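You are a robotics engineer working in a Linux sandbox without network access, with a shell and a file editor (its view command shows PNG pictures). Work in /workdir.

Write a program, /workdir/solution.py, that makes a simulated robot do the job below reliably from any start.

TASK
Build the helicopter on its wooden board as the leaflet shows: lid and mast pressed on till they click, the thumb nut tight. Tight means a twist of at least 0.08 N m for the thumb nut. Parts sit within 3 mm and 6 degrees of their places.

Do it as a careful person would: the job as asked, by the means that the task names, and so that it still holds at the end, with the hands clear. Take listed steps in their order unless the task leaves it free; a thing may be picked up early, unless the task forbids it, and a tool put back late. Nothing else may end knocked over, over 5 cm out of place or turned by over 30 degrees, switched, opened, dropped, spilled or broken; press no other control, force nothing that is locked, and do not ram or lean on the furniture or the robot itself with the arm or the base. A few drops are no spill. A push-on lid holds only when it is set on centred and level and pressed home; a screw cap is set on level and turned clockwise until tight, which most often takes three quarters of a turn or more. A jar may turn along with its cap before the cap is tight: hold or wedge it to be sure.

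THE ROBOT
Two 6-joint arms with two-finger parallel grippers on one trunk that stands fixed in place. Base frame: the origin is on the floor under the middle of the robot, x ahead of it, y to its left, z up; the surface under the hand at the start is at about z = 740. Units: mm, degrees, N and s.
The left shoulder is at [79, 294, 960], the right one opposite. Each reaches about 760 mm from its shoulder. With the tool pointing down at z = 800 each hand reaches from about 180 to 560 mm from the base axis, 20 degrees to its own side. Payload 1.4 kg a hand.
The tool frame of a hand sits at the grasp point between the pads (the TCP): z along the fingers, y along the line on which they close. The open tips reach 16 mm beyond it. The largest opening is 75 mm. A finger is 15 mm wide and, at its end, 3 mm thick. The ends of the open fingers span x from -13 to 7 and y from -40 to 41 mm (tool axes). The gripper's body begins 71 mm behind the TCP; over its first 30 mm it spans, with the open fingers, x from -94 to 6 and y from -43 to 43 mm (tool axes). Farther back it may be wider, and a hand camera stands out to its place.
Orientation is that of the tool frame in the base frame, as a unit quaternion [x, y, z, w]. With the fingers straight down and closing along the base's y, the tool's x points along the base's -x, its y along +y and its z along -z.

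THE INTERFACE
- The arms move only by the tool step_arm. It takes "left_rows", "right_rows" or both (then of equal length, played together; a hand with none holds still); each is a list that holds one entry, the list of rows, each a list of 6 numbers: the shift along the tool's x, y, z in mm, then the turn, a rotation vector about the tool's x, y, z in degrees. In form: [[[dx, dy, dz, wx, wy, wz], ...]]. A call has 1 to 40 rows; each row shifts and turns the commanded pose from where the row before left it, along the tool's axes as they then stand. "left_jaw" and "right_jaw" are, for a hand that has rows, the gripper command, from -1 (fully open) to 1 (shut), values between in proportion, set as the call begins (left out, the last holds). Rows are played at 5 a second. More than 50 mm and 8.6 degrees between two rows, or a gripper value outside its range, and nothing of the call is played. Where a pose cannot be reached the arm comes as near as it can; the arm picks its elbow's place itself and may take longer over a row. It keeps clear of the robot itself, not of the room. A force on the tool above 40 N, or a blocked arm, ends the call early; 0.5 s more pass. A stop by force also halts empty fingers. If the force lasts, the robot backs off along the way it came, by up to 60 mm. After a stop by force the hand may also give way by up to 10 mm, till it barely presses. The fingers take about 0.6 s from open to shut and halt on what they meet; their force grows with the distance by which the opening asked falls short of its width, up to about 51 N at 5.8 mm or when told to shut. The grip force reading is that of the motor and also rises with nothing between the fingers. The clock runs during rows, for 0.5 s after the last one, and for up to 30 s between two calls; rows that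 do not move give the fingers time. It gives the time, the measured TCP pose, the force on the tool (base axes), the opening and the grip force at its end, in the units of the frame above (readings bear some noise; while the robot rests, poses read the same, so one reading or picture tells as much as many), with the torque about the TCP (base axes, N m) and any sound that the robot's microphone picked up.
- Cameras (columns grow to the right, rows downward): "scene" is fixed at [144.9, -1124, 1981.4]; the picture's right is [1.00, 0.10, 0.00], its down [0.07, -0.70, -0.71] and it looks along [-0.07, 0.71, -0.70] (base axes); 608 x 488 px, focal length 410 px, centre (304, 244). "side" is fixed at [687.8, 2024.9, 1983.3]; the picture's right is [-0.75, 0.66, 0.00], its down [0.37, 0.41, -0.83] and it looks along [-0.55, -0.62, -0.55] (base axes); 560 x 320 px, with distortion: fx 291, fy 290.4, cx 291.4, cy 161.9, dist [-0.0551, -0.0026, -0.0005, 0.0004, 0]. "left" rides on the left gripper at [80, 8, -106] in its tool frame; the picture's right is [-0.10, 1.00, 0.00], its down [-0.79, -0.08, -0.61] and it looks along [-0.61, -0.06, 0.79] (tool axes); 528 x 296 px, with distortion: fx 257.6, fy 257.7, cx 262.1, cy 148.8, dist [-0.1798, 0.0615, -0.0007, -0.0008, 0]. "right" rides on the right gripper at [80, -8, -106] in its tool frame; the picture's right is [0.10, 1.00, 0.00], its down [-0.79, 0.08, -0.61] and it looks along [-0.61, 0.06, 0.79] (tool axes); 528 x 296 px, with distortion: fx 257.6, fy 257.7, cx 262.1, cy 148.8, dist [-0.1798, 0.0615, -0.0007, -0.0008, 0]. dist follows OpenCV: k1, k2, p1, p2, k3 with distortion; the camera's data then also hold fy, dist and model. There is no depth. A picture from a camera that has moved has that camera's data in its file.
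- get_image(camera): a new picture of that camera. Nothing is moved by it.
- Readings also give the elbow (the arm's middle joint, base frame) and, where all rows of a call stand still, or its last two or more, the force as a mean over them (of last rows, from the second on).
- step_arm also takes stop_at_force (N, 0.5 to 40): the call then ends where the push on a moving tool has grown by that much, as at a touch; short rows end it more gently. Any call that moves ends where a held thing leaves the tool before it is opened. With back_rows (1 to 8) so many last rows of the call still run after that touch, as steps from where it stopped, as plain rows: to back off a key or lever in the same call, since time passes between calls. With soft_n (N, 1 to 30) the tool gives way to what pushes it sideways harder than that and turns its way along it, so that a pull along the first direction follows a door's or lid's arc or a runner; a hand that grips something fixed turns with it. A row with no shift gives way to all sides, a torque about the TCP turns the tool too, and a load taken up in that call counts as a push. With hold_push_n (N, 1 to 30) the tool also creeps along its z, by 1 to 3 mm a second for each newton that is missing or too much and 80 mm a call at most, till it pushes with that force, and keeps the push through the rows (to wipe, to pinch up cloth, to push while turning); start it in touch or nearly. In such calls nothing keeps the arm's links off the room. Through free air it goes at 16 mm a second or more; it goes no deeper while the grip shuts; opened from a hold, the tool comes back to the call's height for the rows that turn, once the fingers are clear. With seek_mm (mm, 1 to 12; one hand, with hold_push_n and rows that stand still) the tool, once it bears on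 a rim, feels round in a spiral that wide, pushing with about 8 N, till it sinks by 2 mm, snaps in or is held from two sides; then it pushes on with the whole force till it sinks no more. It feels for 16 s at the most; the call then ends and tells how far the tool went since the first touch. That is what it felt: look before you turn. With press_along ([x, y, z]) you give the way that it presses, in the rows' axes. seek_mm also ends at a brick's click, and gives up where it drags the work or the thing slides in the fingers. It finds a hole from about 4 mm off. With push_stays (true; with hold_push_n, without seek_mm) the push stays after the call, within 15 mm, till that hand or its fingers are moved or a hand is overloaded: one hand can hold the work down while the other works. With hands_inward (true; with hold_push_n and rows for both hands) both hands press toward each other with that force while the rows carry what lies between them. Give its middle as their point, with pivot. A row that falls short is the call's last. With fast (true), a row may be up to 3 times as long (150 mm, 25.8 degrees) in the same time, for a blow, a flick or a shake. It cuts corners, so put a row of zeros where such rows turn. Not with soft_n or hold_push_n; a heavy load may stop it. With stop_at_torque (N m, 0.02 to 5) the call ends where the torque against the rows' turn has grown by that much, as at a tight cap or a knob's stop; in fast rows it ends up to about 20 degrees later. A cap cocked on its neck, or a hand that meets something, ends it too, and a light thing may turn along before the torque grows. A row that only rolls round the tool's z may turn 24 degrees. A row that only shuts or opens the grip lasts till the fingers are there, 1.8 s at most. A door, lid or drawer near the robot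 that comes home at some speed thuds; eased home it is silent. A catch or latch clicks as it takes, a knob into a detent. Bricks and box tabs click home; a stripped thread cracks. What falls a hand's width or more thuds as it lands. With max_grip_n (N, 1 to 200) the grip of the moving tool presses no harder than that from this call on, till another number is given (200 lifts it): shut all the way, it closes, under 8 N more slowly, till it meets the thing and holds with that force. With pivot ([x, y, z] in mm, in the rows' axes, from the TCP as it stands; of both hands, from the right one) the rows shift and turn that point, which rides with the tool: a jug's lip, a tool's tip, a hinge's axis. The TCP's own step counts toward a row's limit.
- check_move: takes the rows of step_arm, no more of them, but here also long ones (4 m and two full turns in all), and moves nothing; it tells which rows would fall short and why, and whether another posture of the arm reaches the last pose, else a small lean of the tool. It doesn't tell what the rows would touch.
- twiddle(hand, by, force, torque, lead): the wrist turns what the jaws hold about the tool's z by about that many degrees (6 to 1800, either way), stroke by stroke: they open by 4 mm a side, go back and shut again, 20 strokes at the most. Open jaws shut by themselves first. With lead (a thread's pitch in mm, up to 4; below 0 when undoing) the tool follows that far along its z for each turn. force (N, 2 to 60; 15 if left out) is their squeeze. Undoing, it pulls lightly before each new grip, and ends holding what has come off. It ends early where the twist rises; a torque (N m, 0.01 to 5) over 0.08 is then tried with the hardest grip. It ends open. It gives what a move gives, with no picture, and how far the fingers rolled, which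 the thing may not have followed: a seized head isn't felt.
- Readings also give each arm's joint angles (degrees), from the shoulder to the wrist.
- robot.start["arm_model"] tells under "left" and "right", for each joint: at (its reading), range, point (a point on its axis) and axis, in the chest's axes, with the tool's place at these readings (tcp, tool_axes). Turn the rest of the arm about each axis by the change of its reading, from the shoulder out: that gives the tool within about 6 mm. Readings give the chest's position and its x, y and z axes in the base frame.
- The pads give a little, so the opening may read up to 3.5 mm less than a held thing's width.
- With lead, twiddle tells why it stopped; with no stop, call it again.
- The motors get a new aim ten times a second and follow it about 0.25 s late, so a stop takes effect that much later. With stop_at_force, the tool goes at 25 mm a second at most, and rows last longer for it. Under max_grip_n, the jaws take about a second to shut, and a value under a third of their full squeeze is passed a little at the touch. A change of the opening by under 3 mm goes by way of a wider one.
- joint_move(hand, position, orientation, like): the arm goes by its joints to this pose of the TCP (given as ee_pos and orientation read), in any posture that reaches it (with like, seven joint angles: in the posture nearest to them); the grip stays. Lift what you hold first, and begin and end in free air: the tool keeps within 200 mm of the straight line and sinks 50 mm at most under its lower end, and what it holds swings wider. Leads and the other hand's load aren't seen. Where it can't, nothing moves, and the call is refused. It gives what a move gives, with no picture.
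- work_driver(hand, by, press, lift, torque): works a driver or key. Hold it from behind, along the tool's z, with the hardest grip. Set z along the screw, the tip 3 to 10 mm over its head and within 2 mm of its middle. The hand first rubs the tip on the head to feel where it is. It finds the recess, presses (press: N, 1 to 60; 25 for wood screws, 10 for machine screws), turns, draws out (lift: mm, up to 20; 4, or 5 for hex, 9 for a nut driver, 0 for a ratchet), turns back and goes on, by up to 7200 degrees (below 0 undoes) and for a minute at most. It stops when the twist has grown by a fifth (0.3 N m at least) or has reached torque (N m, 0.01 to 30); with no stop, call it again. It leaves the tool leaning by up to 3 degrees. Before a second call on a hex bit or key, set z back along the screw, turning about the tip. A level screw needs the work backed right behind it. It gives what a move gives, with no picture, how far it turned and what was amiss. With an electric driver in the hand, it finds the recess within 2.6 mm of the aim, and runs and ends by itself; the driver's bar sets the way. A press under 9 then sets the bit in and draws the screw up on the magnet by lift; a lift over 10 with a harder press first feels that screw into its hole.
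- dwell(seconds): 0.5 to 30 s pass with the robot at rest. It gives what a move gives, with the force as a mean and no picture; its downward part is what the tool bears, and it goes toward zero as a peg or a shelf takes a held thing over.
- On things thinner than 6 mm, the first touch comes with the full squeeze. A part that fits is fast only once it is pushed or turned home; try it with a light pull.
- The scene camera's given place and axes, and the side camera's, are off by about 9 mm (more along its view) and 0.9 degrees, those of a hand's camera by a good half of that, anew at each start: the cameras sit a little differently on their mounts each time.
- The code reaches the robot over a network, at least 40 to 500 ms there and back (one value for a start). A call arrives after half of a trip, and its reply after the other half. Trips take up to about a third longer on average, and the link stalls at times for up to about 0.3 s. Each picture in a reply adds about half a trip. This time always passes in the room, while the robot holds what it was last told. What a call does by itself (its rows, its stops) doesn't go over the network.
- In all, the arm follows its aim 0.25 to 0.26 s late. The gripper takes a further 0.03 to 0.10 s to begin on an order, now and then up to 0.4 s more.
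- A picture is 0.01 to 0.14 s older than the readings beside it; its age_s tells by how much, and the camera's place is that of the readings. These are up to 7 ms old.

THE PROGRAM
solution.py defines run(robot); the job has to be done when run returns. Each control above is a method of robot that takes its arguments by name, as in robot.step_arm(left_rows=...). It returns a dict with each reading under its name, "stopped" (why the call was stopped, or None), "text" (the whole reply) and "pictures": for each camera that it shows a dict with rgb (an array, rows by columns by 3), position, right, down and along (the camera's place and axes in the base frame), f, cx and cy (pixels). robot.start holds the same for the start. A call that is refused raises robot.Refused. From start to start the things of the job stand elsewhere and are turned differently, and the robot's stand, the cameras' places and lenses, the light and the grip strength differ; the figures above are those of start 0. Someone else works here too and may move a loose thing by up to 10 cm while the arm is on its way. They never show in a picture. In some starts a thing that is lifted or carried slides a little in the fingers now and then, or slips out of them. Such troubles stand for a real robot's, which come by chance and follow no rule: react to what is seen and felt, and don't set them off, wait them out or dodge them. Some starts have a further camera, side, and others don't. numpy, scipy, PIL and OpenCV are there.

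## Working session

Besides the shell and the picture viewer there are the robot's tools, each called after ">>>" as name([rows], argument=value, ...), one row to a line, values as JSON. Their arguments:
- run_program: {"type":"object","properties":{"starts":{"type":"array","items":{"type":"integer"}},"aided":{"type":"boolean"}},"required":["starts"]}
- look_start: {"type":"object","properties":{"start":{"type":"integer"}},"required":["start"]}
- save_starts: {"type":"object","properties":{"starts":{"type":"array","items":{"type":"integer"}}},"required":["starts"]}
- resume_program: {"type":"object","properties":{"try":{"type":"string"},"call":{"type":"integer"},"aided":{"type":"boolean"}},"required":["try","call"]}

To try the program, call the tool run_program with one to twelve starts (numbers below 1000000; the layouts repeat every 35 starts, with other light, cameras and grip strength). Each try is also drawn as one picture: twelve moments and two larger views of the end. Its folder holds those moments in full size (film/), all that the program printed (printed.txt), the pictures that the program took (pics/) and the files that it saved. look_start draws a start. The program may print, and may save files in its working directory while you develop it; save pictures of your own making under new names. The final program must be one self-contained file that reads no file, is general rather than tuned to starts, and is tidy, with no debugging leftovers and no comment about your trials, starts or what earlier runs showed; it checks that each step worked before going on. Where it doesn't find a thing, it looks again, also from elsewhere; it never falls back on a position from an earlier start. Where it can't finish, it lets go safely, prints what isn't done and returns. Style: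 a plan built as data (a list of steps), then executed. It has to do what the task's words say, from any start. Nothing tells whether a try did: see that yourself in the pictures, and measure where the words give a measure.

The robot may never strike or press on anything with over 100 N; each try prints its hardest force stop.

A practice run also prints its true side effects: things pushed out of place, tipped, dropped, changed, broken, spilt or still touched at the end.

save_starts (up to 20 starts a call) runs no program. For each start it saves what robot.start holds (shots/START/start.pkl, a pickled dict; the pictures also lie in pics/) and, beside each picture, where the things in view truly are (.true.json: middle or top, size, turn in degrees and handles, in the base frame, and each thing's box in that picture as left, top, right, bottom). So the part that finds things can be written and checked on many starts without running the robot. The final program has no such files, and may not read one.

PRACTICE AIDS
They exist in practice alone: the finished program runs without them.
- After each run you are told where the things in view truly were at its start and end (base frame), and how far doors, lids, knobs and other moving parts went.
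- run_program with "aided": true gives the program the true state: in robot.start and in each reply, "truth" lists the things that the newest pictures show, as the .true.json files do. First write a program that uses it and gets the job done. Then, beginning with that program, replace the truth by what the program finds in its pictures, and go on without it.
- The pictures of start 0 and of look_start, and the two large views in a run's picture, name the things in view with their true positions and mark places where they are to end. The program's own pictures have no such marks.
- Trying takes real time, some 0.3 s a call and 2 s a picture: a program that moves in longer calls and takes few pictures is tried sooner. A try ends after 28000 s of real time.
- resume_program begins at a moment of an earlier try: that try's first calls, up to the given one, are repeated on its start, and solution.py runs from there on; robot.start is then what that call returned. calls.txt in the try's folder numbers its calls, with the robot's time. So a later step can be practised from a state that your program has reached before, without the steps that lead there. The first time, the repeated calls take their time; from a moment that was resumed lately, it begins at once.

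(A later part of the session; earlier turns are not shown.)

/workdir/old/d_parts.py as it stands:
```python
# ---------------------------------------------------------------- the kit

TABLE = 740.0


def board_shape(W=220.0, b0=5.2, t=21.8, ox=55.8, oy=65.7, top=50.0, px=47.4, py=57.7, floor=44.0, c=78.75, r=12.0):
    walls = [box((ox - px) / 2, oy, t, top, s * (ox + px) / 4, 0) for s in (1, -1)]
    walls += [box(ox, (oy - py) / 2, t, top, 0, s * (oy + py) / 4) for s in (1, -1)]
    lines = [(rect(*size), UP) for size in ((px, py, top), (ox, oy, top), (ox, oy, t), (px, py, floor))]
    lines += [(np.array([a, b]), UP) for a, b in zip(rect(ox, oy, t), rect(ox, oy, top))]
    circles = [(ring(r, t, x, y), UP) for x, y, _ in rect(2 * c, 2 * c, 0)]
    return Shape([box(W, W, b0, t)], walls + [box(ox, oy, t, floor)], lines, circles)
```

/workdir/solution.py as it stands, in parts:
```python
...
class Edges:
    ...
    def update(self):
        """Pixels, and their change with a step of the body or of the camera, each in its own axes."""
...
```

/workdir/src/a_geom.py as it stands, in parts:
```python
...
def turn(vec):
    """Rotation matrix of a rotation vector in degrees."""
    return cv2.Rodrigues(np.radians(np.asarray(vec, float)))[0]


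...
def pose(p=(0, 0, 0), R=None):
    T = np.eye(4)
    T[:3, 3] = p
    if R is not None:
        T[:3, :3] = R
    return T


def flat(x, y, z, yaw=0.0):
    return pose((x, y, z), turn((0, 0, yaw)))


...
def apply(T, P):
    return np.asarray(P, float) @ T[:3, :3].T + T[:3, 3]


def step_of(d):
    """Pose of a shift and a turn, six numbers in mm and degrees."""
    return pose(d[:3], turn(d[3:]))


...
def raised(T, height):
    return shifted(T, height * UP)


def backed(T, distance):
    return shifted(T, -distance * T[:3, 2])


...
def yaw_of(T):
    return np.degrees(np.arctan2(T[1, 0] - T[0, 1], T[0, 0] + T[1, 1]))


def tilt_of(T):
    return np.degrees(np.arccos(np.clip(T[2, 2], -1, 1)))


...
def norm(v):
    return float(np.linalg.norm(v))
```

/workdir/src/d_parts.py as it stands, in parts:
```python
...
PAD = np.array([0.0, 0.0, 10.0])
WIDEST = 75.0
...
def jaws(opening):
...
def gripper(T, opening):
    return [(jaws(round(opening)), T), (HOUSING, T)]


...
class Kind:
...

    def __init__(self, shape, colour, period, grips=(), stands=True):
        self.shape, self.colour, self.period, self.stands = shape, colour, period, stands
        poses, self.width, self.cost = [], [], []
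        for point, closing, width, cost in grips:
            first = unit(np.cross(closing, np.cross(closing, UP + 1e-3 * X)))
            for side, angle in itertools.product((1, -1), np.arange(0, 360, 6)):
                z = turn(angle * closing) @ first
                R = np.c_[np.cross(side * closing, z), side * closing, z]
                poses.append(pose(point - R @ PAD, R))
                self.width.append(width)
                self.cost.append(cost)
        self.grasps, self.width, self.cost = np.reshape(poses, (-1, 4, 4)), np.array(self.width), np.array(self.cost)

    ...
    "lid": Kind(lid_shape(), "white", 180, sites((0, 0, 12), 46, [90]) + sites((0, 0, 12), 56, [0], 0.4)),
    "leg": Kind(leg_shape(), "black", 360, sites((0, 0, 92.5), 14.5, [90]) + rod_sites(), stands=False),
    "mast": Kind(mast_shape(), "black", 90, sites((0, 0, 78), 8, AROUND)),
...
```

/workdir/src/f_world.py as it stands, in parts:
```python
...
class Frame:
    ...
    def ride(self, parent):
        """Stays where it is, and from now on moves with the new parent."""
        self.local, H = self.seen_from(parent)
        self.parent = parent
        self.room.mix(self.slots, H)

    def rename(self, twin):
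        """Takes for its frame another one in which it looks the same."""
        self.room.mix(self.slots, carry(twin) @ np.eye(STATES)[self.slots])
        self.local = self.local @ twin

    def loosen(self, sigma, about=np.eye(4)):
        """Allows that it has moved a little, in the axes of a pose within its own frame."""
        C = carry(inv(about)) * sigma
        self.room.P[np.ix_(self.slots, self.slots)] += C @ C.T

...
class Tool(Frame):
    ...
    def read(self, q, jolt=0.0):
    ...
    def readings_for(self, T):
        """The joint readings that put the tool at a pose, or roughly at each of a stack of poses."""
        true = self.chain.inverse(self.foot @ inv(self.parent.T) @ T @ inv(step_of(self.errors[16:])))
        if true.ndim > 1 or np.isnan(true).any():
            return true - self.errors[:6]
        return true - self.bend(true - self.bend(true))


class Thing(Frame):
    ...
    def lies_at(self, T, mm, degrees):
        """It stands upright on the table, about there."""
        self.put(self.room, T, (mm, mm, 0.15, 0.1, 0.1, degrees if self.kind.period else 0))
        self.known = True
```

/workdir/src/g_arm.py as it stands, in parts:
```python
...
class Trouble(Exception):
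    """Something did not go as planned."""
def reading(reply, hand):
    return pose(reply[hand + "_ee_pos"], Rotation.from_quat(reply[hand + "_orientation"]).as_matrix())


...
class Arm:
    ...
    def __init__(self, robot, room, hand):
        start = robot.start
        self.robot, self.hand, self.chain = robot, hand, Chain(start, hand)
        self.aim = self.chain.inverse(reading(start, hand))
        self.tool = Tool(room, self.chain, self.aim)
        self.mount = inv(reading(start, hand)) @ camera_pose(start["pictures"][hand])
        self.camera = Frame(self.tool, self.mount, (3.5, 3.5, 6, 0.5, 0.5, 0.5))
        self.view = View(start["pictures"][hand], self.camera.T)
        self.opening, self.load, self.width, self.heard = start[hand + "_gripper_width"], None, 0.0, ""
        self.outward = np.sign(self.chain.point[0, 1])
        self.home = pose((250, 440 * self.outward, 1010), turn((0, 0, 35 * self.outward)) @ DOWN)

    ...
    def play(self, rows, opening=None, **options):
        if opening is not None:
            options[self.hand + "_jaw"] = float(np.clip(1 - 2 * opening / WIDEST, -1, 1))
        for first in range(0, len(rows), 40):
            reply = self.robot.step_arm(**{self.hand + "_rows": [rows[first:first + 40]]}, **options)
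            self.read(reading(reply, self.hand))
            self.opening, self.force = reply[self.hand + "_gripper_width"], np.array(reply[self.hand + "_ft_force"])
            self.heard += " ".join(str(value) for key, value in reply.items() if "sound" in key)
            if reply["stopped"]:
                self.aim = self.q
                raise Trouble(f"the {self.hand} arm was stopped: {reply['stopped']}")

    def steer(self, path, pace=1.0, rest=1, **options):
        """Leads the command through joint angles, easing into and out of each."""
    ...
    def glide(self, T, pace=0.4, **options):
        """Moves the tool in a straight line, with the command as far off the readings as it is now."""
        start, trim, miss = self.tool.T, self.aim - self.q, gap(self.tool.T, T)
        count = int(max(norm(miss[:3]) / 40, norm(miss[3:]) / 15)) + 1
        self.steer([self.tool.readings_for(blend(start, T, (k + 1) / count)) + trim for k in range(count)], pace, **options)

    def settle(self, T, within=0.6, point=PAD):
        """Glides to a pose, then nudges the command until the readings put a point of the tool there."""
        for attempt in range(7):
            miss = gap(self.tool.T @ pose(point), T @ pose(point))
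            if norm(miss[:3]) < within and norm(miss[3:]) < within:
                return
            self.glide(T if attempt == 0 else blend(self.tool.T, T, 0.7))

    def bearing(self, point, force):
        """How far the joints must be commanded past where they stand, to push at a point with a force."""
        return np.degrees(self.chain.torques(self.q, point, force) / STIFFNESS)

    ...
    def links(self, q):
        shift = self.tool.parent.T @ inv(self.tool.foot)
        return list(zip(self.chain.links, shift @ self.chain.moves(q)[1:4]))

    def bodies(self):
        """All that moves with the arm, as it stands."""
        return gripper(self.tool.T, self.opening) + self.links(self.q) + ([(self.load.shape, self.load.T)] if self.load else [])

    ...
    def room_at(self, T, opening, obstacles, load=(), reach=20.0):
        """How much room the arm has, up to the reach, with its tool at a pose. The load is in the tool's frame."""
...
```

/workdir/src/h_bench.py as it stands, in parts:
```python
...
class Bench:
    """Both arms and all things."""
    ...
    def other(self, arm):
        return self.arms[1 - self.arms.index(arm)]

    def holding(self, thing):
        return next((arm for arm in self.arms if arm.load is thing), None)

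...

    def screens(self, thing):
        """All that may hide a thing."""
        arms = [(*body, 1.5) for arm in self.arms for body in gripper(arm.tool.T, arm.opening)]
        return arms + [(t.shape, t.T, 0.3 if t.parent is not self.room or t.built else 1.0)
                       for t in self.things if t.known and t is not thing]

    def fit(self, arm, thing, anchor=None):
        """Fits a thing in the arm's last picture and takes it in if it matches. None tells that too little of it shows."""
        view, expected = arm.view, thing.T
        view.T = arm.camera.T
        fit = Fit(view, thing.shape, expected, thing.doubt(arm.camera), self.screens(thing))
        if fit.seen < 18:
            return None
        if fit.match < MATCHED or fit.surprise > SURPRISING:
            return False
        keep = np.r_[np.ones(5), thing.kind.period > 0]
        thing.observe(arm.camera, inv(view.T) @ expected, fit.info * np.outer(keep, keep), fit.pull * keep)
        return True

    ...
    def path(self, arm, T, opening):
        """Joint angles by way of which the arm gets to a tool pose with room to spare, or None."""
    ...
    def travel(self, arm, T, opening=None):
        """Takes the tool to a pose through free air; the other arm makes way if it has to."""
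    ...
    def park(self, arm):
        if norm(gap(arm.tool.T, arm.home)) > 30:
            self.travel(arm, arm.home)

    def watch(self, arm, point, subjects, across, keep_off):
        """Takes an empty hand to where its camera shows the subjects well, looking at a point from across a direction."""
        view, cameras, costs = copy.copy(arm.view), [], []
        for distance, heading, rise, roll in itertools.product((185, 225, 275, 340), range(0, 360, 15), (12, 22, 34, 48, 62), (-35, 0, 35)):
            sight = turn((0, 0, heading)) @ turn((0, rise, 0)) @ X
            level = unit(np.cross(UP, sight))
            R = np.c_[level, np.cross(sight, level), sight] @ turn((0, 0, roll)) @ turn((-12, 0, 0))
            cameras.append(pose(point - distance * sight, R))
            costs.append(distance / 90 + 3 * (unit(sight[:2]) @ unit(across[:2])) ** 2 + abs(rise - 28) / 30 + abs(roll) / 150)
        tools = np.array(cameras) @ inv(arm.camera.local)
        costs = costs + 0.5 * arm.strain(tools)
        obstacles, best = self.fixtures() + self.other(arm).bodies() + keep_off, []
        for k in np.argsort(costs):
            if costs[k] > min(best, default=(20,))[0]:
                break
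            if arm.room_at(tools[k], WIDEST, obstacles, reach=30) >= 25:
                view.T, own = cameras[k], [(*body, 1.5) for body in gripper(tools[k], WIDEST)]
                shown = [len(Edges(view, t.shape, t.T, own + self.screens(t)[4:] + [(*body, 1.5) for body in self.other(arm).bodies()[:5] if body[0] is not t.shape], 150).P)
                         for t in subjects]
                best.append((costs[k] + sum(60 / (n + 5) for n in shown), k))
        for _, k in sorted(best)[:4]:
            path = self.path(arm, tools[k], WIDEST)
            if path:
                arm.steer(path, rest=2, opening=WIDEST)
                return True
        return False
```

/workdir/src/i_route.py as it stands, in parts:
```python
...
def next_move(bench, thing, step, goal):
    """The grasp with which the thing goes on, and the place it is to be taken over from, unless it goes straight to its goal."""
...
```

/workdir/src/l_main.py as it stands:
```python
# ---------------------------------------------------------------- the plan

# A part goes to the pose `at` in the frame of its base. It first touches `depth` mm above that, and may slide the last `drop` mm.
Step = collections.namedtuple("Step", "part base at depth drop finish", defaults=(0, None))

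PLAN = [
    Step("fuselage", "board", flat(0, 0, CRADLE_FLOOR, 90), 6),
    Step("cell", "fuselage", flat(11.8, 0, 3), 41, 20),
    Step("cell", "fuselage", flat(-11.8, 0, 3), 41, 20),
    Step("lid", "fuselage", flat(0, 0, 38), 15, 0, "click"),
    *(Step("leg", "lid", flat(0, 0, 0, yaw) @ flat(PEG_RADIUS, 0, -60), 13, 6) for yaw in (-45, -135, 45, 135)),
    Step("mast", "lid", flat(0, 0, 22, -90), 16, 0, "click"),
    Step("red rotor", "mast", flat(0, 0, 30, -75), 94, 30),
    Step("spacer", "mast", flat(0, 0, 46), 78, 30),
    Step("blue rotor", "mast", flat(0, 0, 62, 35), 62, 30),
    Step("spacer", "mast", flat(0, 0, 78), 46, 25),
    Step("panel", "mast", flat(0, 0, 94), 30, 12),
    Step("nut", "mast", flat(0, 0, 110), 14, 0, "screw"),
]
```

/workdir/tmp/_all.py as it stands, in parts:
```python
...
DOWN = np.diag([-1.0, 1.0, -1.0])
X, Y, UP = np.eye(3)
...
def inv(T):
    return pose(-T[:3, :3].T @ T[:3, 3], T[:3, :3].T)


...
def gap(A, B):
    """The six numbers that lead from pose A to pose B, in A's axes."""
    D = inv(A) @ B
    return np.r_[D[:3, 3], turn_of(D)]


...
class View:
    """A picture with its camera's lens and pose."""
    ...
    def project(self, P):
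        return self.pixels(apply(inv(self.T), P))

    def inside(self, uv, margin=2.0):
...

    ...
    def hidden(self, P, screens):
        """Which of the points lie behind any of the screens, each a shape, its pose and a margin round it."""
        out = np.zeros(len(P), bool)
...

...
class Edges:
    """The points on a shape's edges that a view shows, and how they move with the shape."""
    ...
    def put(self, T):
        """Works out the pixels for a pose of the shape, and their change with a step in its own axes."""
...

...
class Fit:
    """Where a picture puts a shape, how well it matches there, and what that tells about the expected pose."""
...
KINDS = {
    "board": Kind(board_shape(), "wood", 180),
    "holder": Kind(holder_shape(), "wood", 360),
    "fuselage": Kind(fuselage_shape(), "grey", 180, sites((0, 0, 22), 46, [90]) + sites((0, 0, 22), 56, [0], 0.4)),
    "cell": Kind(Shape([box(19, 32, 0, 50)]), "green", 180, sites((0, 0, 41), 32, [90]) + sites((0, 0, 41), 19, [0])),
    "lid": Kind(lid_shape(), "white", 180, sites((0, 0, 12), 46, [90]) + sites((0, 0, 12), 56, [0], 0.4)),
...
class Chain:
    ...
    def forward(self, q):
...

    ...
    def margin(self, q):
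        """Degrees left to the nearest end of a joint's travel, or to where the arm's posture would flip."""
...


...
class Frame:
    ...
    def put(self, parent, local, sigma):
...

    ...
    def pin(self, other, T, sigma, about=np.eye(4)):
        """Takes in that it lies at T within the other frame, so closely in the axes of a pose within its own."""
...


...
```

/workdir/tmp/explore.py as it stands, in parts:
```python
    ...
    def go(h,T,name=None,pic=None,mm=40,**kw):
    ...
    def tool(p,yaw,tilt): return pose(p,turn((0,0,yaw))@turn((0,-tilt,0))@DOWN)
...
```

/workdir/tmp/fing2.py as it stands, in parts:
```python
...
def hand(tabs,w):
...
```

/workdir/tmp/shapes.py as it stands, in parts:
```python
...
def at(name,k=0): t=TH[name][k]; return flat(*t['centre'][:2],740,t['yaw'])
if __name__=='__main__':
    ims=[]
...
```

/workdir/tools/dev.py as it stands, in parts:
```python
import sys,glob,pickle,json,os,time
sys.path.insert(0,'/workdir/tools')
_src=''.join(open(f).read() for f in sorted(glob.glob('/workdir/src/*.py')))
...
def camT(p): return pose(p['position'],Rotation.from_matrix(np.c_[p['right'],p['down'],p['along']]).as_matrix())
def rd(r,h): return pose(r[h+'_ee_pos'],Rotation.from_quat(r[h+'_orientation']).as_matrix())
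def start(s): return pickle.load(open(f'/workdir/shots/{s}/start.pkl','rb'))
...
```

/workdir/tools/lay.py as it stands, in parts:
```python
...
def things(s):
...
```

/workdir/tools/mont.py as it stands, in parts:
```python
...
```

```bash
cd /workdir && cat > src/k_skills.py <<'E'
# ---------------------------------------------------------------- handling parts


def check_grip(arm):
    """Makes sure that the jaws still hold their load."""
    if not -4.5 < arm.opening - arm.width < 2.5:
        thing, arm.load = arm.load, None
        thing.ride(thing.room)
        thing.known = False
        raise Trouble(f"the {thing.name} is not in the jaws, which stand at {arm.opening:.1f} mm")


def look_at_load(bench, arm, *watchers):
    """Finds how the load sits in the jaws; it may have slid."""
    thing = arm.load
    check_grip(arm)
    pad = inv(thing.local) @ pose(PAD)
    thing.loosen((0.3, 0.05, 0.3, 0.2, 0.5, 0.2), pad)
    found = [bench.look(eye, thing)[0] for eye in (arm, *watchers)]
    if False in found:
        thing.loosen((3, 0.2, 3, 2, 8, 2), pad)
        found = [bench.fit(eye, thing) for eye in (arm, *watchers)]
    return True in found


def take(bench, hold, thing):
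    """Takes a thing from where it rests, or from the other hand."""
    arm, giver, planned = hold.arm, bench.holding(thing), thing.T
    bench.travel(arm, backed(thing.T @ hold.grasp, APPROACH), hold.width + PICK_SLACK)
    for distance in (APPROACH, 14, 0):
        arm.settle(backed(thing.T @ hold.grasp, distance), 2.0 if distance else 0.8)
        if giver and distance:
            look_at_load(bench, giver)
        found, = bench.look(arm, thing)
        if found is False or norm(thing.T[:3, 3] - planned[:3, 3]) > 25:
            arm.glide(backed(arm.tool.T, APPROACH - distance))
            thing.known = giver is not None
            raise Trouble(f"the {thing.name} is not where it was")
    arm.settle(thing.T @ hold.grasp, 0.7)
    arm.jaws(0)
    if not -4.5 < arm.opening - hold.width < 2.5:
        width = arm.opening
        arm.jaws(hold.width + PICK_SLACK)
        arm.glide(backed(arm.tool.T, APPROACH))
        thing.known = giver is not None
        raise Trouble(f"the jaws missed the {thing.name} and stood at {width:.1f} mm")
    pad = hold.grasp @ pose(PAD)
    thing.ride(arm.tool)
    thing.loosen((0.7, 1.5, 0.7, 1.5, 1.5, 1.5), pad)
    thing.pin(arm.tool, inv(hold.grasp), (3, 0.25, 3, 1, 4, 1), pad)
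    arm.load, arm.width = thing, hold.width
    if giver:
        let_go(giver, PICK_SLACK)
    else:
        arm.glide(raised(arm.tool.T, thing.lift), 0.15)
    look_at_load(bench, arm)


def let_go(arm, slack):
    """Opens the jaws and draws them back."""
    thing, arm.load = arm.load, None
    if thing.parent is arm.tool:
        thing.ride(thing.room)
    arm.jaws(arm.width + slack)
    arm.glide(backed(arm.tool.T, 15), 0.15, rest=0)
    arm.glide(backed(arm.tool.T, APPROACH - 15))


def set_down(bench, arm, T):
    """Stands the load on the table."""
    thing = arm.load
    bench.travel(arm, raised(T, 25) @ inv(thing.local))
    look_at_load(bench, arm)
    arm.settle(raised(T, 5) @ inv(thing.local), 1.0)
    arm.glide(raised(T, -1.5) @ inv(thing.local), 0.1)
    x, y, _ = thing.T[:3, 3]
    yaw = yaw_of(thing.T)
    let_go(arm, PICK_SLACK)
    thing.lies_at(flat(x, y, TABLE, yaw), 2.5, 4)
    bench.look(arm, thing)


class Fitting:
    """The putting of an arm's load into its place."""

    def __init__(self, bench, hold, step, base):
        self.bench, self.arm, self.thing, self.drop = bench, hold.arm, hold.arm.load, hold.drop
        self.step, self.base = step, base
        self.watchers = []
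        self.thing.rename(flat(0, 0, 0, -hold.spin))

    def tool_at(self, height):
        return self.base.T @ raised(self.step.at, height) @ inv(self.thing.local)

    def miss(self):
        """How far the part is from its place: shift and turn in the place's axes, taken at its socket."""
        socket = pose(self.thing.kind.socket * UP)
        miss = gap(self.base.T @ self.step.at @ socket, self.thing.T @ socket)
        return miss * np.r_[np.ones(5), self.thing.kind.period > 0]

    def approach(self):
        """Brings the part over its place, and the other hand's camera to the side of it."""
        bench, arm, depth = self.bench, self.arm, self.step.depth
        bench.travel(arm, self.tool_at(depth + HOVER))
        look_at_load(bench, arm)
        watcher, joint = bench.other(arm), apply(self.base.T @ self.step.at, (0, 0, depth + self.thing.kind.socket))
        sweep = [body for T in (self.tool_at(depth), self.tool_at(self.drop), backed(self.tool_at(self.drop), APPROACH))
                 for body in gripper(T, WIDEST) + arm.links(arm.tool.readings_for(T))]
        if not watcher.load and bench.watch(watcher, joint, [self.base, self.thing], joint - arm.camera.T[:3, 3], sweep):
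            self.watchers = [watcher]
            bench.look(watcher, self.base, self.thing)

    def align(self):
        """Centres the part just above its place."""
        for _ in range(5):
            self.arm.settle(self.tool_at(self.step.depth + 3.5), 0.4, apply(self.thing.local, self.thing.kind.socket * UP))
            look_at_load(self.bench, self.arm, *self.watchers)
            miss = self.miss()
            if norm(miss[:2]) < 0.55 and norm(miss[3:]) < 1.0:
                return

    def lower(self, end):
        """Lowers the part in short steps, to the end height or until it is held up. Tells the height it got to."""
        arm, height = self.arm, self.miss()[2]
        self.trim = arm.aim - arm.q
        while height > end:
            height = max(end, height - (2.5 if height > self.step.depth - 6 else 9))
            arm.steer([arm.tool.readings_for(self.tool_at(height)) + self.trim], 0.1)
            if self.miss()[2] - height > 3:
                break
        return self.miss()[2]

    def press(self, force):
        """Pushes the part straight down, the harder bit by bit, until it clicks."""
        arm, arm.heard = self.arm, ""
        for push in np.arange(3, force + 1, 3.0):
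            seat = arm.tool.readings_for(self.tool_at(max(self.miss()[2] - 1, 0))) + self.trim
            arm.steer([seat + arm.bearing(apply(arm.tool.T, PAD), -push * UP)], 0.1)
            if "click" in arm.heard:
                break
        arm.steer([arm.tool.readings_for(self.tool_at(max(self.miss()[2], 0))) + self.trim], 0.1)
        arm.tool.read(arm.q, 2.0)
        return "click" in arm.heard

    def enter(self):
        """Gets the part into its guide and down to where it is let go."""
        for attempt in range(4):
            self.align()
            height = self.lower(self.drop - 1.5 * (self.drop == 0))
            if height < max(self.drop + 1.5, min(self.step.depth - 4, 10)):
                return
            print(f"The {self.thing.name} was held up {height:.1f} mm above its place.")
            self.arm.steer([self.arm.tool.readings_for(self.tool_at(self.step.depth + 5)) + self.trim], 0.2)
            self.arm.tool.read(self.arm.q, 2.0)
        self.arm.glide(self.tool_at(self.step.depth + HOVER))
        raise Trouble(f"the {self.thing.name} does not go in")

    def confirm(self):
        """Looks whether the part, let go, sits in its place."""
        bench, thing, step = self.bench, self.thing, self.step
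        thing.put(self.base, step.at, (0.7, 0.7, 3 + self.drop / 2, 1.5, 1.5, 3 if thing.kind.period else 0))
        found = [bench.look(eye, thing)[0] for eye in (self.arm, *self.watchers)]
        miss = self.miss()
        if True not in found or norm(miss[:3]) > 2.6 or norm(miss[3:5]) > 4:
            raise Trouble(f"the {thing.name} does not sit in its place")
        thing.pin(self.base, step.at, (0.6, 0.6, 0.4, 0.5, 0.5, 10))
        thing.built = True

    def run(self):
        self.approach()
        self.enter()
        if self.step.finish == "click" and not self.press(30):
            print(f"The {self.thing.name} has not clicked.")
        let_go(self.arm, RELEASE_SLACK)
        self.confirm()


def build(bench, step):
    """Makes one move toward a step's end: takes the part, passes it on, or fits it. Tells whether the step is done."""
    base = next(t for t in bench.things if t.name == step.base)
    goal = base.T @ step.at
    spare = [t for t in bench.things if t.name == step.part and not t.built]
    thing = min(spare, key=lambda t: (not bench.holding(t), not t.known, norm(t.T[:3, 3] - goal[:3, 3])))
    if not thing.known:
        find_again(bench, thing)
    if not bench.holding(thing):
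        for arm in bench.arms:
            bench.park(arm, thing)
    hold, place = next_move(bench, thing, step, goal)
    if hold.arm.load is not thing:
        take(bench, hold, thing)
    elif place is None:
        Fitting(bench, hold, step, base).run()
    if place is not None and thing.kind.stands:
        set_down(bench, hold.arm, place)
    elif place is not None:
        bench.travel(hold.arm, place @ inv(thing.local))
    return thing.built


E
python - <<'E'
p='/workdir/src/d_parts.py'; s=open(p).read()
s=s.replace("grips=(), stands=True):\n        self.shape, self.colour, self.period, self.stands = shape, colour, period, stands","grips=(), stands=True, socket=0.0):\n        self.shape, self.colour, self.period, self.stands, self.socket = shape, colour, period, stands, socket")
s=s.replace("stands=False),","stands=False, socket=82.0),")
open(p,'w').write(s)
p='/workdir/src/k_skills.py'; s=open(p).read()
s=s.replace("""    if not bench.holding(thing):
        for arm in bench.arms:
            bench.park(arm, thing)
""","")
open(p,'w').write(s)
E
cat >> src/l_main.py <<'E'


def carry_out(bench, step):
    troubles = 0
    for _ in range(16):
        try:
            if build(bench, step):
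                return True
        except Trouble as trouble:
            print(f"Trouble: {trouble}.")
            troubles += 1
            if troubles > 4:
                break
    return False


def run(robot):
    bench = Bench(robot)
    survey(bench)
    for number, step in enumerate(PLAN):
        if not carry_out(bench, step):
            print("Not done:", ", ".join(left.part for left in PLAN[number:]))
            break
    else:
        print("The helicopter is built.")
    for arm in bench.arms:
        bench.park(arm)
E
cat > tools/mklay.py <<'E'
import sys; sys.path.insert(0,'/workdir/tools')
from dev import *
NAMES={'fuselage':'fuselage','flight cell':'cell','landing leg':'leg','red rotor':'red rotor','blue rotor':'blue rotor','mast spacer':'spacer','solar panel':'panel','fuselage lid':'lid','rotor mast':'mast','thumb nut':'nut','leg holder':'holder','build board':'board'}
out={}
for s in range(35):
    L=[]
    for t in things(s):
        n=NAMES[t['name']]; T=flat(*t['centre'][:2],TABLE,t['yaw'])
        if n=='leg': T=T@flat(-43.5,0,0)
        if n=='board': T=T@flat(0,0,0,90)
        L.append((n,T))
    legs=[T for n,T in L if n=='leg']
    L=[x for x in L if x[0]!='holder']+[('holder',pose(np.mean([T[:3,3] for T in legs],0),legs[0][:3,:3])@flat(0,0,0,180))]
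    if not any(n=='board' for n,T in L):
        p=start(s)['pictures']['scene']; v=View(p,camT(p)); best=[]
        for x in (365,415,465,515,565):
            for y in (-220,-170,-120,-70,-20,30,80):
                g=np.array([(x+a,y+b,762) for a in range(-100,101,10) for b in range(-100,101,10)]); uv=v.project(g).round().astype(int)
                c=v.rgb[np.clip(uv[:,1],0,v.size[1]-1),np.clip(uv[:,0],0,v.size[0]-1)]
                best.append((((c[:,0]>c[:,2]*1.35)&(c[:,1]>c[:,2]*1.15)).mean(),x,y))
        best.sort(reverse=True); print(s,np.round(best[:2],2).tolist(),end=' ')
        L.append(('board',flat(best[0][1],best[0][2],TABLE)))
    if sum(n=='spacer' for n,T in L)<2: L.append(('spacer',flat(300,-560,TABLE)))
    out[s]=L
pickle.dump(out,open('/workdir/tmp/lay.pkl','wb'))
E
python tools/mklay.py
cat > tools/fake.py <<'E'
"""Kinematic dry run of the planner on the saved layouts."""
import sys; sys.path.insert(0,'/workdir/tools')
import dev
from dev import *
LAY=pickle.load(open('/workdir/tmp/lay.pkl','rb'))
class Fake:
    def __init__(s,st):
        s.start=st; s.T={h:reading(st,h) for h in('left','right')}; s.w={h:75. for h in s.T}; s.calls=0; s.rows=0; s.pics=0; s.hold={}
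    def step_arm(s,**k):
        s.calls+=1; r={'stopped':None,'sound':'click'}
        for h in s.T:
            for row in k.get(h+'_rows',[[]])[0]:
                assert norm(row[:3])<=50 and norm(row[3:])<=8.6,row
                s.T[h]=s.T[h]@step_of(np.array(row)); s.rows+=1
            if h+'_jaw' in k: s.w[h]=max((1-k[h+'_jaw'])*37.5,s.hold.get(h,0) if k[h+'_jaw']>0.99 else 0)
            r.update({h+'_ee_pos':s.T[h][:3,3],h+'_orientation':Rotation.from_matrix(s.T[h][:3,:3]).as_quat(),h+'_gripper_width':s.w[h],h+'_ft_force':[0,0,0]})
        return r
def look(self,arm,*w): arm.robot.pics+=1; return [True]*len(w)
dev.Bench.look=look
_take=dev.take
def take(bench,hold,thing):
    hold.arm.robot.hold[hold.arm.hand]=hold.width; _take(bench,hold,thing)
dev.take=take
_nm=dev.next_move
def nm(bench,thing,step,goal):
    t=time.time(); hold,place=_nm(bench,thing,step,goal)
    held=bench.holding(thing) is hold.arm
    tilt=180-tilt_of(thing.T@hold.grasp) if not bench.holding(thing) else 180-tilt_of(goal@hold.grasp)
    if not held or place is not None:
        print(f"{hold.arm.hand[0].upper()}{hold.cost:.1f}t{tilt:.0f}"+(f"d{hold.drop}" if hold.drop else '')+(f"@{apply(hold.grasp,PAD)[2]:.0f}" if thing.name=='leg' or 'rotor' in thing.name else '')+('>relay' if place is not None else '')+(f"[{time.time()-t:.0f}s]" if time.time()-t>5 else ''),end=' ',flush=True)
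    return hold,place
dev.next_move=nm
def setup(s):
    r=Fake(start(s)); b=Bench(r)
    for n,T in LAY[s]:
        t=next(t for t in b.things if t.name==n and not t.known); t.lies_at(T,1,1)
    b.footprints=np.array([t.T[:2,3] for t in b.things])
    for a in b.arms: b.park(a)
    return r,b
if __name__=='__main__':
  for s in map(int,sys.argv[1:]):
    t0=time.time(); r,b=setup(s); print(f'\n#{s} board',b.board.T[:2,3],end=' ')
    for step in PLAN:
        print('|',step.part[:4],end=' ')
        try:
            for k in range(8):
                if dev.build(b,step): break
            else: raise Trouble('loop')
        except Trouble as e:
            print('FAIL',e,end=' ')
            spare=[t for t in b.things if t.name==step.part and not t.built]; t=next((t for t in spare if b.holding(t)),spare[0])
            for a in b.arms:
                a.load=None; q=a.tool.readings_for(a.home); a.aim=q; r.T[a.hand]=a.chain.forward(q); a.tool.read(q)
            t.put(next(x for x in b.things if x.name==step.base),step.at,np.zeros(6)+.1); t.built=t.known=True
    print(f'calls {r.calls} rows {r.rows} pics {r.pics} cpu {time.time()-t0:.0f}')
E
export OMP_NUM_THREADS=1 OPENBLAS_NUM_THREADS=1; timeout 500 python tools/fake.py 0
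```

```text
0 [[0.41, 565.0, 80.0], [0.4, 565.0, 30.0]] 1 [[0.96, 415.0, -70.0], [0.86, 415.0, -120.0]] 2 [[0.8, 415.0, -120.0], [0.71, 415.0, -70.0]] 4 [[0.9, 565.0, -20.0], [0.9, 515.0, -20.0]] 6 [[0.91, 465.0, -120.0], [0.87, 465.0, -70.0]] 13 [[0.95, 465.0, -120.0], [0.85, 415.0, -120.0]] 14 [[0.98, 365.0, -70.0], [0.84, 415.0, -70.0]] 15 [[0.58, 465.0, -220.0], [0.54, 465.0, -170.0]] 20 [[0.6, 515.0, -220.0], [0.57, 515.0, -170.0]] 22 [[1.0, 465.0, -120.0], [0.94, 465.0, -70.0]] 23 [[0.63, 415.0, 30.0], [0.62, 415.0, -20.0]] 28 [[1.0, 415.0, -170.0], [0.83, 415.0, -120.0]] 30 [[0.89, 465.0, -20.0], [0.85, 465.0, 30.0]] 31 [[0.95, 415.0, -20.0], [0.81, 365.0, -20.0]] 32 [[0.65, 415.0, -20.0], [0.65, 415.0, 80.0]] 33 [[0.83, 465.0, -70.0], [0.75, 465.0, -20.0]] 
#0 board [565.  80.] | fuse L0.7t24 | cell L1.6t24d16 | cell L2.7t30d12 | lid L1.9t24 | leg L8.4t72@82>relay[7s] R2.6t48d6@92 | leg R7.5t72@82>relay[11s] L1.9t30d6@92 | leg L2.2t24d6@92 | leg L2.5t26@82 | mast L0.8t42 | red  R8.6t6@10>relay[24s] L2.7t36@19 | spac R9.5t30>relay[26s] L2.6t36d6 | blue R7.3t0@10>relay[28s] L2.2t36@10 | spac L3.7t42d6 | pane R4.0t0>relay[24s] FAIL the right arm finds no free way | nut R7.3t0>relay[22s] FAIL the right arm finds no free way calls 317 rows 2560 pics 168 cpu 275
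```

```bash
cd /workdir && export OMP_NUM_THREADS=1 OPENBLAS_NUM_THREADS=1; python - <<'E'
p='/workdir/tools/mklay.py'; s=open(p).read()
s=s.replace("best.append((((c[:,0]>c[:,2]*1.35)&(c[:,1]>c[:,2]*1.15)).mean(),x,y))",
"""wood=((c[:,0]>c[:,2]*1.35)&(c[:,1]>c[:,2]*1.15)).mean()
                f=Fit(v,KINDS['board'].shape,flat(x,y,TABLE),np.diag([14,14,.1,.1,.1,.5])**2)
                best.append((wood+2*f.match,x,y))""")
open(p,'w').write(s)
E
python tools/mklay.py
cat > tmp/cov.py <<'E'
import sys; sys.path.insert(0,'tools')
from dev import *
from fake import Fake
b=Bench(Fake(start(0)))
V=[(330,120,985,-35,-5),(250,60,975,-55,-28),(420,100,950,-25,8),(410,300,970,0,0),(240,290,985,0,-28),(350,470,975,20,-8),(200,500,985,50,-25)]
xs,ys=np.meshgrid(np.arange(900,100,-5.),np.arange(700,-800,-5.),indexing='ij'); P=np.stack([xs,ys,np.full_like(xs,748)],-1).reshape(-1,3)
cnt=np.zeros(len(P)); best=np.full(len(P),9.)
for a in b.arms:
    for x,y,z,yaw,tilt in V:
        T=pose((x,y*a.outward,z),turn((0,0,yaw*a.outward))@turn((0,-tilt,0))@DOWN)
        q=a.tool.readings_for(T); print(q,a.chain.margin(q), a.room_at(T,0,[]))
        v=a.view; v.T=T@a.mount
        ok=v.inside(v.project(P),10)&~v.hidden(P,[(*g,2) for g in gripper(T,0)])
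        d=np.linalg.norm(P-v.T[:3,3],axis=1)/258
        cnt+=ok&(d<2.1); best=np.where(ok,np.minimum(best,d),best)
im=np.vstack([cv2.applyColorMap((np.clip(cnt,0,6)*42).astype(np.uint8).reshape(xs.shape),cv2.COLORMAP_JET),cv2.applyColorMap((np.clip(best-1,0,1.5)*170).astype(np.uint8).reshape(xs.shape),cv2.COLORMAP_JET)])
im=cv2.resize(im,None,fx=3,fy=3,interpolation=0)
LAY=pickle.load(open('tmp/lay.pkl','rb'))
for L in LAY.values():
    for n,T in L:
        for o in (0,480): cv2.circle(im,(int((700-T[1,3])*.6),int((900-T[0,3])*.6)+o),2,(255,255,255),-1)
cv2.imwrite('tmp/m.png',im)
E
python tmp/cov.py
```

```text
0 [[1.01, 515.0, -20.0], [0.88, 465.0, -20.0]] 1 [[2.13, 415.0, -70.0], [2.03, 415.0, -120.0]] 2 [[1.93, 415.0, -120.0], [1.84, 415.0, -70.0]] 4 [[2.13, 515.0, -20.0], [2.13, 565.0, -20.0]] 6 [[2.01, 465.0, -120.0], [1.97, 465.0, -70.0]] 13 [[1.87, 465.0, -120.0], [1.77, 415.0, -120.0]] 14 [[2.14, 365.0, -70.0], [1.99, 415.0, -70.0]] 15 [[1.26, 465.0, -220.0], [1.22, 465.0, -170.0]] 20 [[1.52, 515.0, -220.0], [1.5, 515.0, -170.0]] 22 [[1.76, 465.0, -120.0], [1.69, 465.0, -70.0]] 23 [[1.39, 415.0, -20.0], [1.3, 465.0, -20.0]] 28 [[2.38, 415.0, -170.0], [2.2, 415.0, -120.0]] 30 [[1.95, 465.0, -20.0], [1.87, 465.0, 30.0]] 31 [[2.02, 415.0, -20.0], [1.88, 365.0, -20.0]] 32 [[1.36, 415.0, -20.0], [1.33, 415.0, 30.0]] 33 [[1.69, 465.0, -70.0], [1.6, 465.0, -120.0]] [33.88 26.63 71.54 86.83 90.1  -1.14] 1.1683421083331496 20.0
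[ 52.55  44.87  54.47 108.64  91.15  -2.19] -20.640854648390018 -1.0
[28.85 34.72 65.15 72.15 90.53  3.79] 15.848548638116995 20.0
[-0.01 27.62 72.42 79.97 90.   -0.03] 8.030025178733126 20.0
[ 1.92 13.77 99.1  95.12 89.1   1.67] -7.124198800348495 -1.0
[-28.67  32.31  66.04  89.56  91.2   -8.62] -1.5573894622727948 -1.0
[-53.46  25.45  81.53  97.98  91.46  -3.16] -9.982480862494896 -1.0
[33.9  26.56 71.64 86.8  90.09 -1.07] 1.1982174983317009 20.0
[ 52.58  44.78  54.63 108.57  91.13  -2.12] -20.57254440691898 -1.0
[28.87 34.65 65.27 72.11 90.53  3.85] 15.893714988800184 20.0
[-0.01 27.55 72.52 79.94 90.    0.01] 8.061742892100284 20.0
[ 1.92 13.72 99.15 95.12 89.09  1.72] -7.1217760561556815 -1.0
[-28.68  32.25  66.15  89.52  91.2   -8.58] -1.5194436393565809 -1.0
[-53.48  25.42  81.57  97.97  91.47  -3.14] -9.971954127677975 -1.0
```

View /workdir/tmp/m.png

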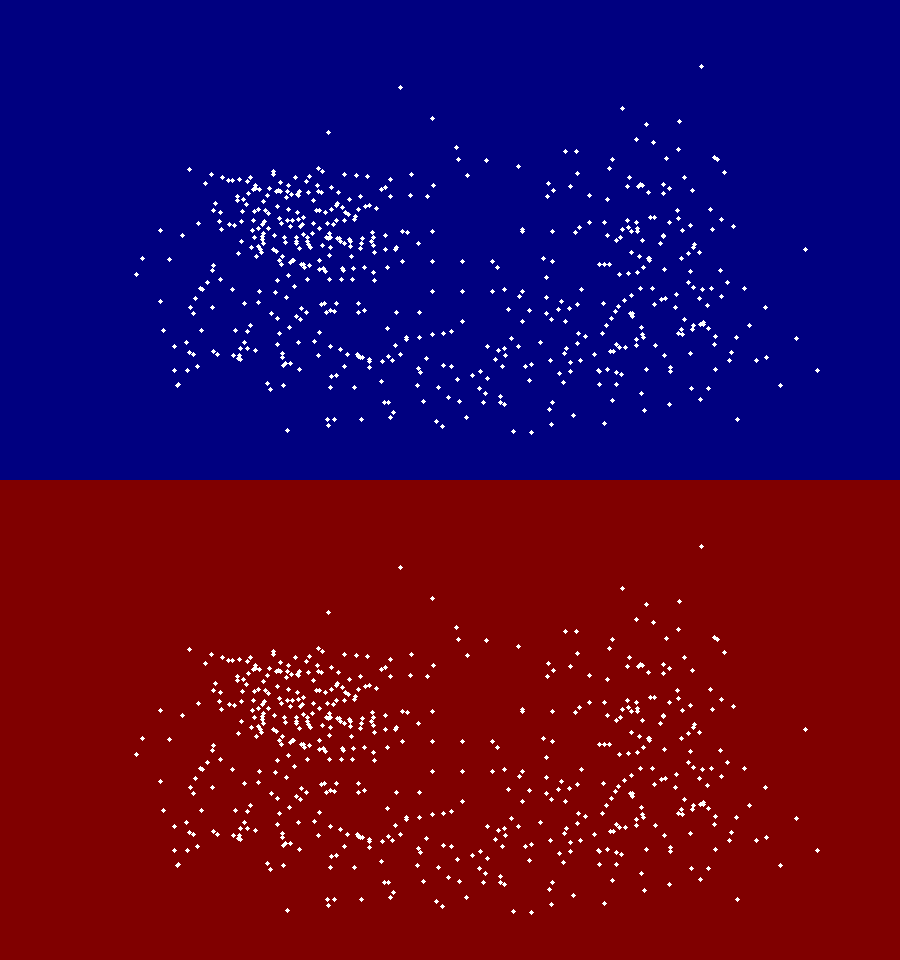

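```bash
cd /workdir && export OMP_NUM_THREADS=1 OPENBLAS_NUM_THREADS=1; python - <<'E'
p='/workdir/src/h_bench.py'; s=open(p).read()
a=s.index("    def screens(self, thing):"); b=s.index("    def fit(self")
s=s[:a]+'''    def screens(self, arm, thing, T, opening):
        """All that may hide a thing from the camera of an arm whose tool is at T."""
        arms = [(*body, 1.5) for body in gripper(T, opening)[:1] + self.other(arm).bodies()[:5]]
        return arms + [(t.shape, t.T, 0.3) for t in self.things if t.known and t is not thing]

'''+s[b:]
s=s.replace("self.screens(thing))","self.screens(arm, thing, arm.tool.T, arm.opening))")
a=s.index("                view.T, own = "); b=s.index("                best.append((costs[k]")
s=s[:a]+'''                view.T = cameras[k]
                shown = [len(Edges(view, t.shape, t.T, self.screens(arm, t, tools[k], WIDEST), 150).P) for t in subjects]
'''+s[b:]
open(p,'w').write(s)
p='/workdir/tmp/cov.py'; s=open(p).read()
s=s.replace("gripper(T,0)])","gripper(T,0)[:1]])")
s=s.replace("V=[(330,120,985,-35,-5),(250,60,975,-55,-28),(420,100,950,-25,8),(410,300,970,0,0),(240,290,985,0,-28),(350,470,975,20,-8),(200,500,985,50,-25)]",
"V=[(340,130,960,-25,0),(215,130,935,-60,-10),(430,80,940,-25,12),(440,300,960,0,8),(215,290,940,0,-18),(370,470,955,15,3),(190,460,940,55,-12)]")
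open(p,'w').write(s)
E
python tmp/cov.py
```

```text
[30.51 22.07 82.67 75.26 90.    5.48] 12.743612826637559 20.0
[ 50.57  10.42 106.08  73.37  91.63  -9.31] 14.630882569020457 20.0
[30.61 35.03 66.9  66.13 91.16  5.47] 21.86960798080733 20.0
[-0.01 26.57 75.37 70.06 90.   -0.03] 17.94251757291505 20.0
[  2.29   1.89 117.73  78.37  89.29   2.15] 9.634007376545583 17.013410349721738
[-27.51  25.09  79.08  72.9   89.35 -12.52] 15.095259188336343 20.0
[-52.04   7.2  109.4   75.39  89.38   2.87] 12.609248114298396 20.0
[30.53 22.02 82.75 75.24 89.99  5.55] 12.760868142812626 20.0
[ 50.61  10.38 106.12  73.38  91.62  -9.23] 14.624458641901327 20.0
[30.63 34.96 67.01 66.09 91.16  5.53] 21.91178472958231 20.0
[-0.01 26.51 75.47 70.03 89.99  0.01] 17.970001309782333 20.0
[  2.3    1.84 117.77  78.38  89.28   2.21] 9.61740416930914 16.8395078932557
[-27.52  25.04  79.16  72.89  89.35 -12.49] 15.11458979239572 20.0
[-52.07   7.18 109.41  75.4   89.39   2.89] 12.59728928439992 20.0
```

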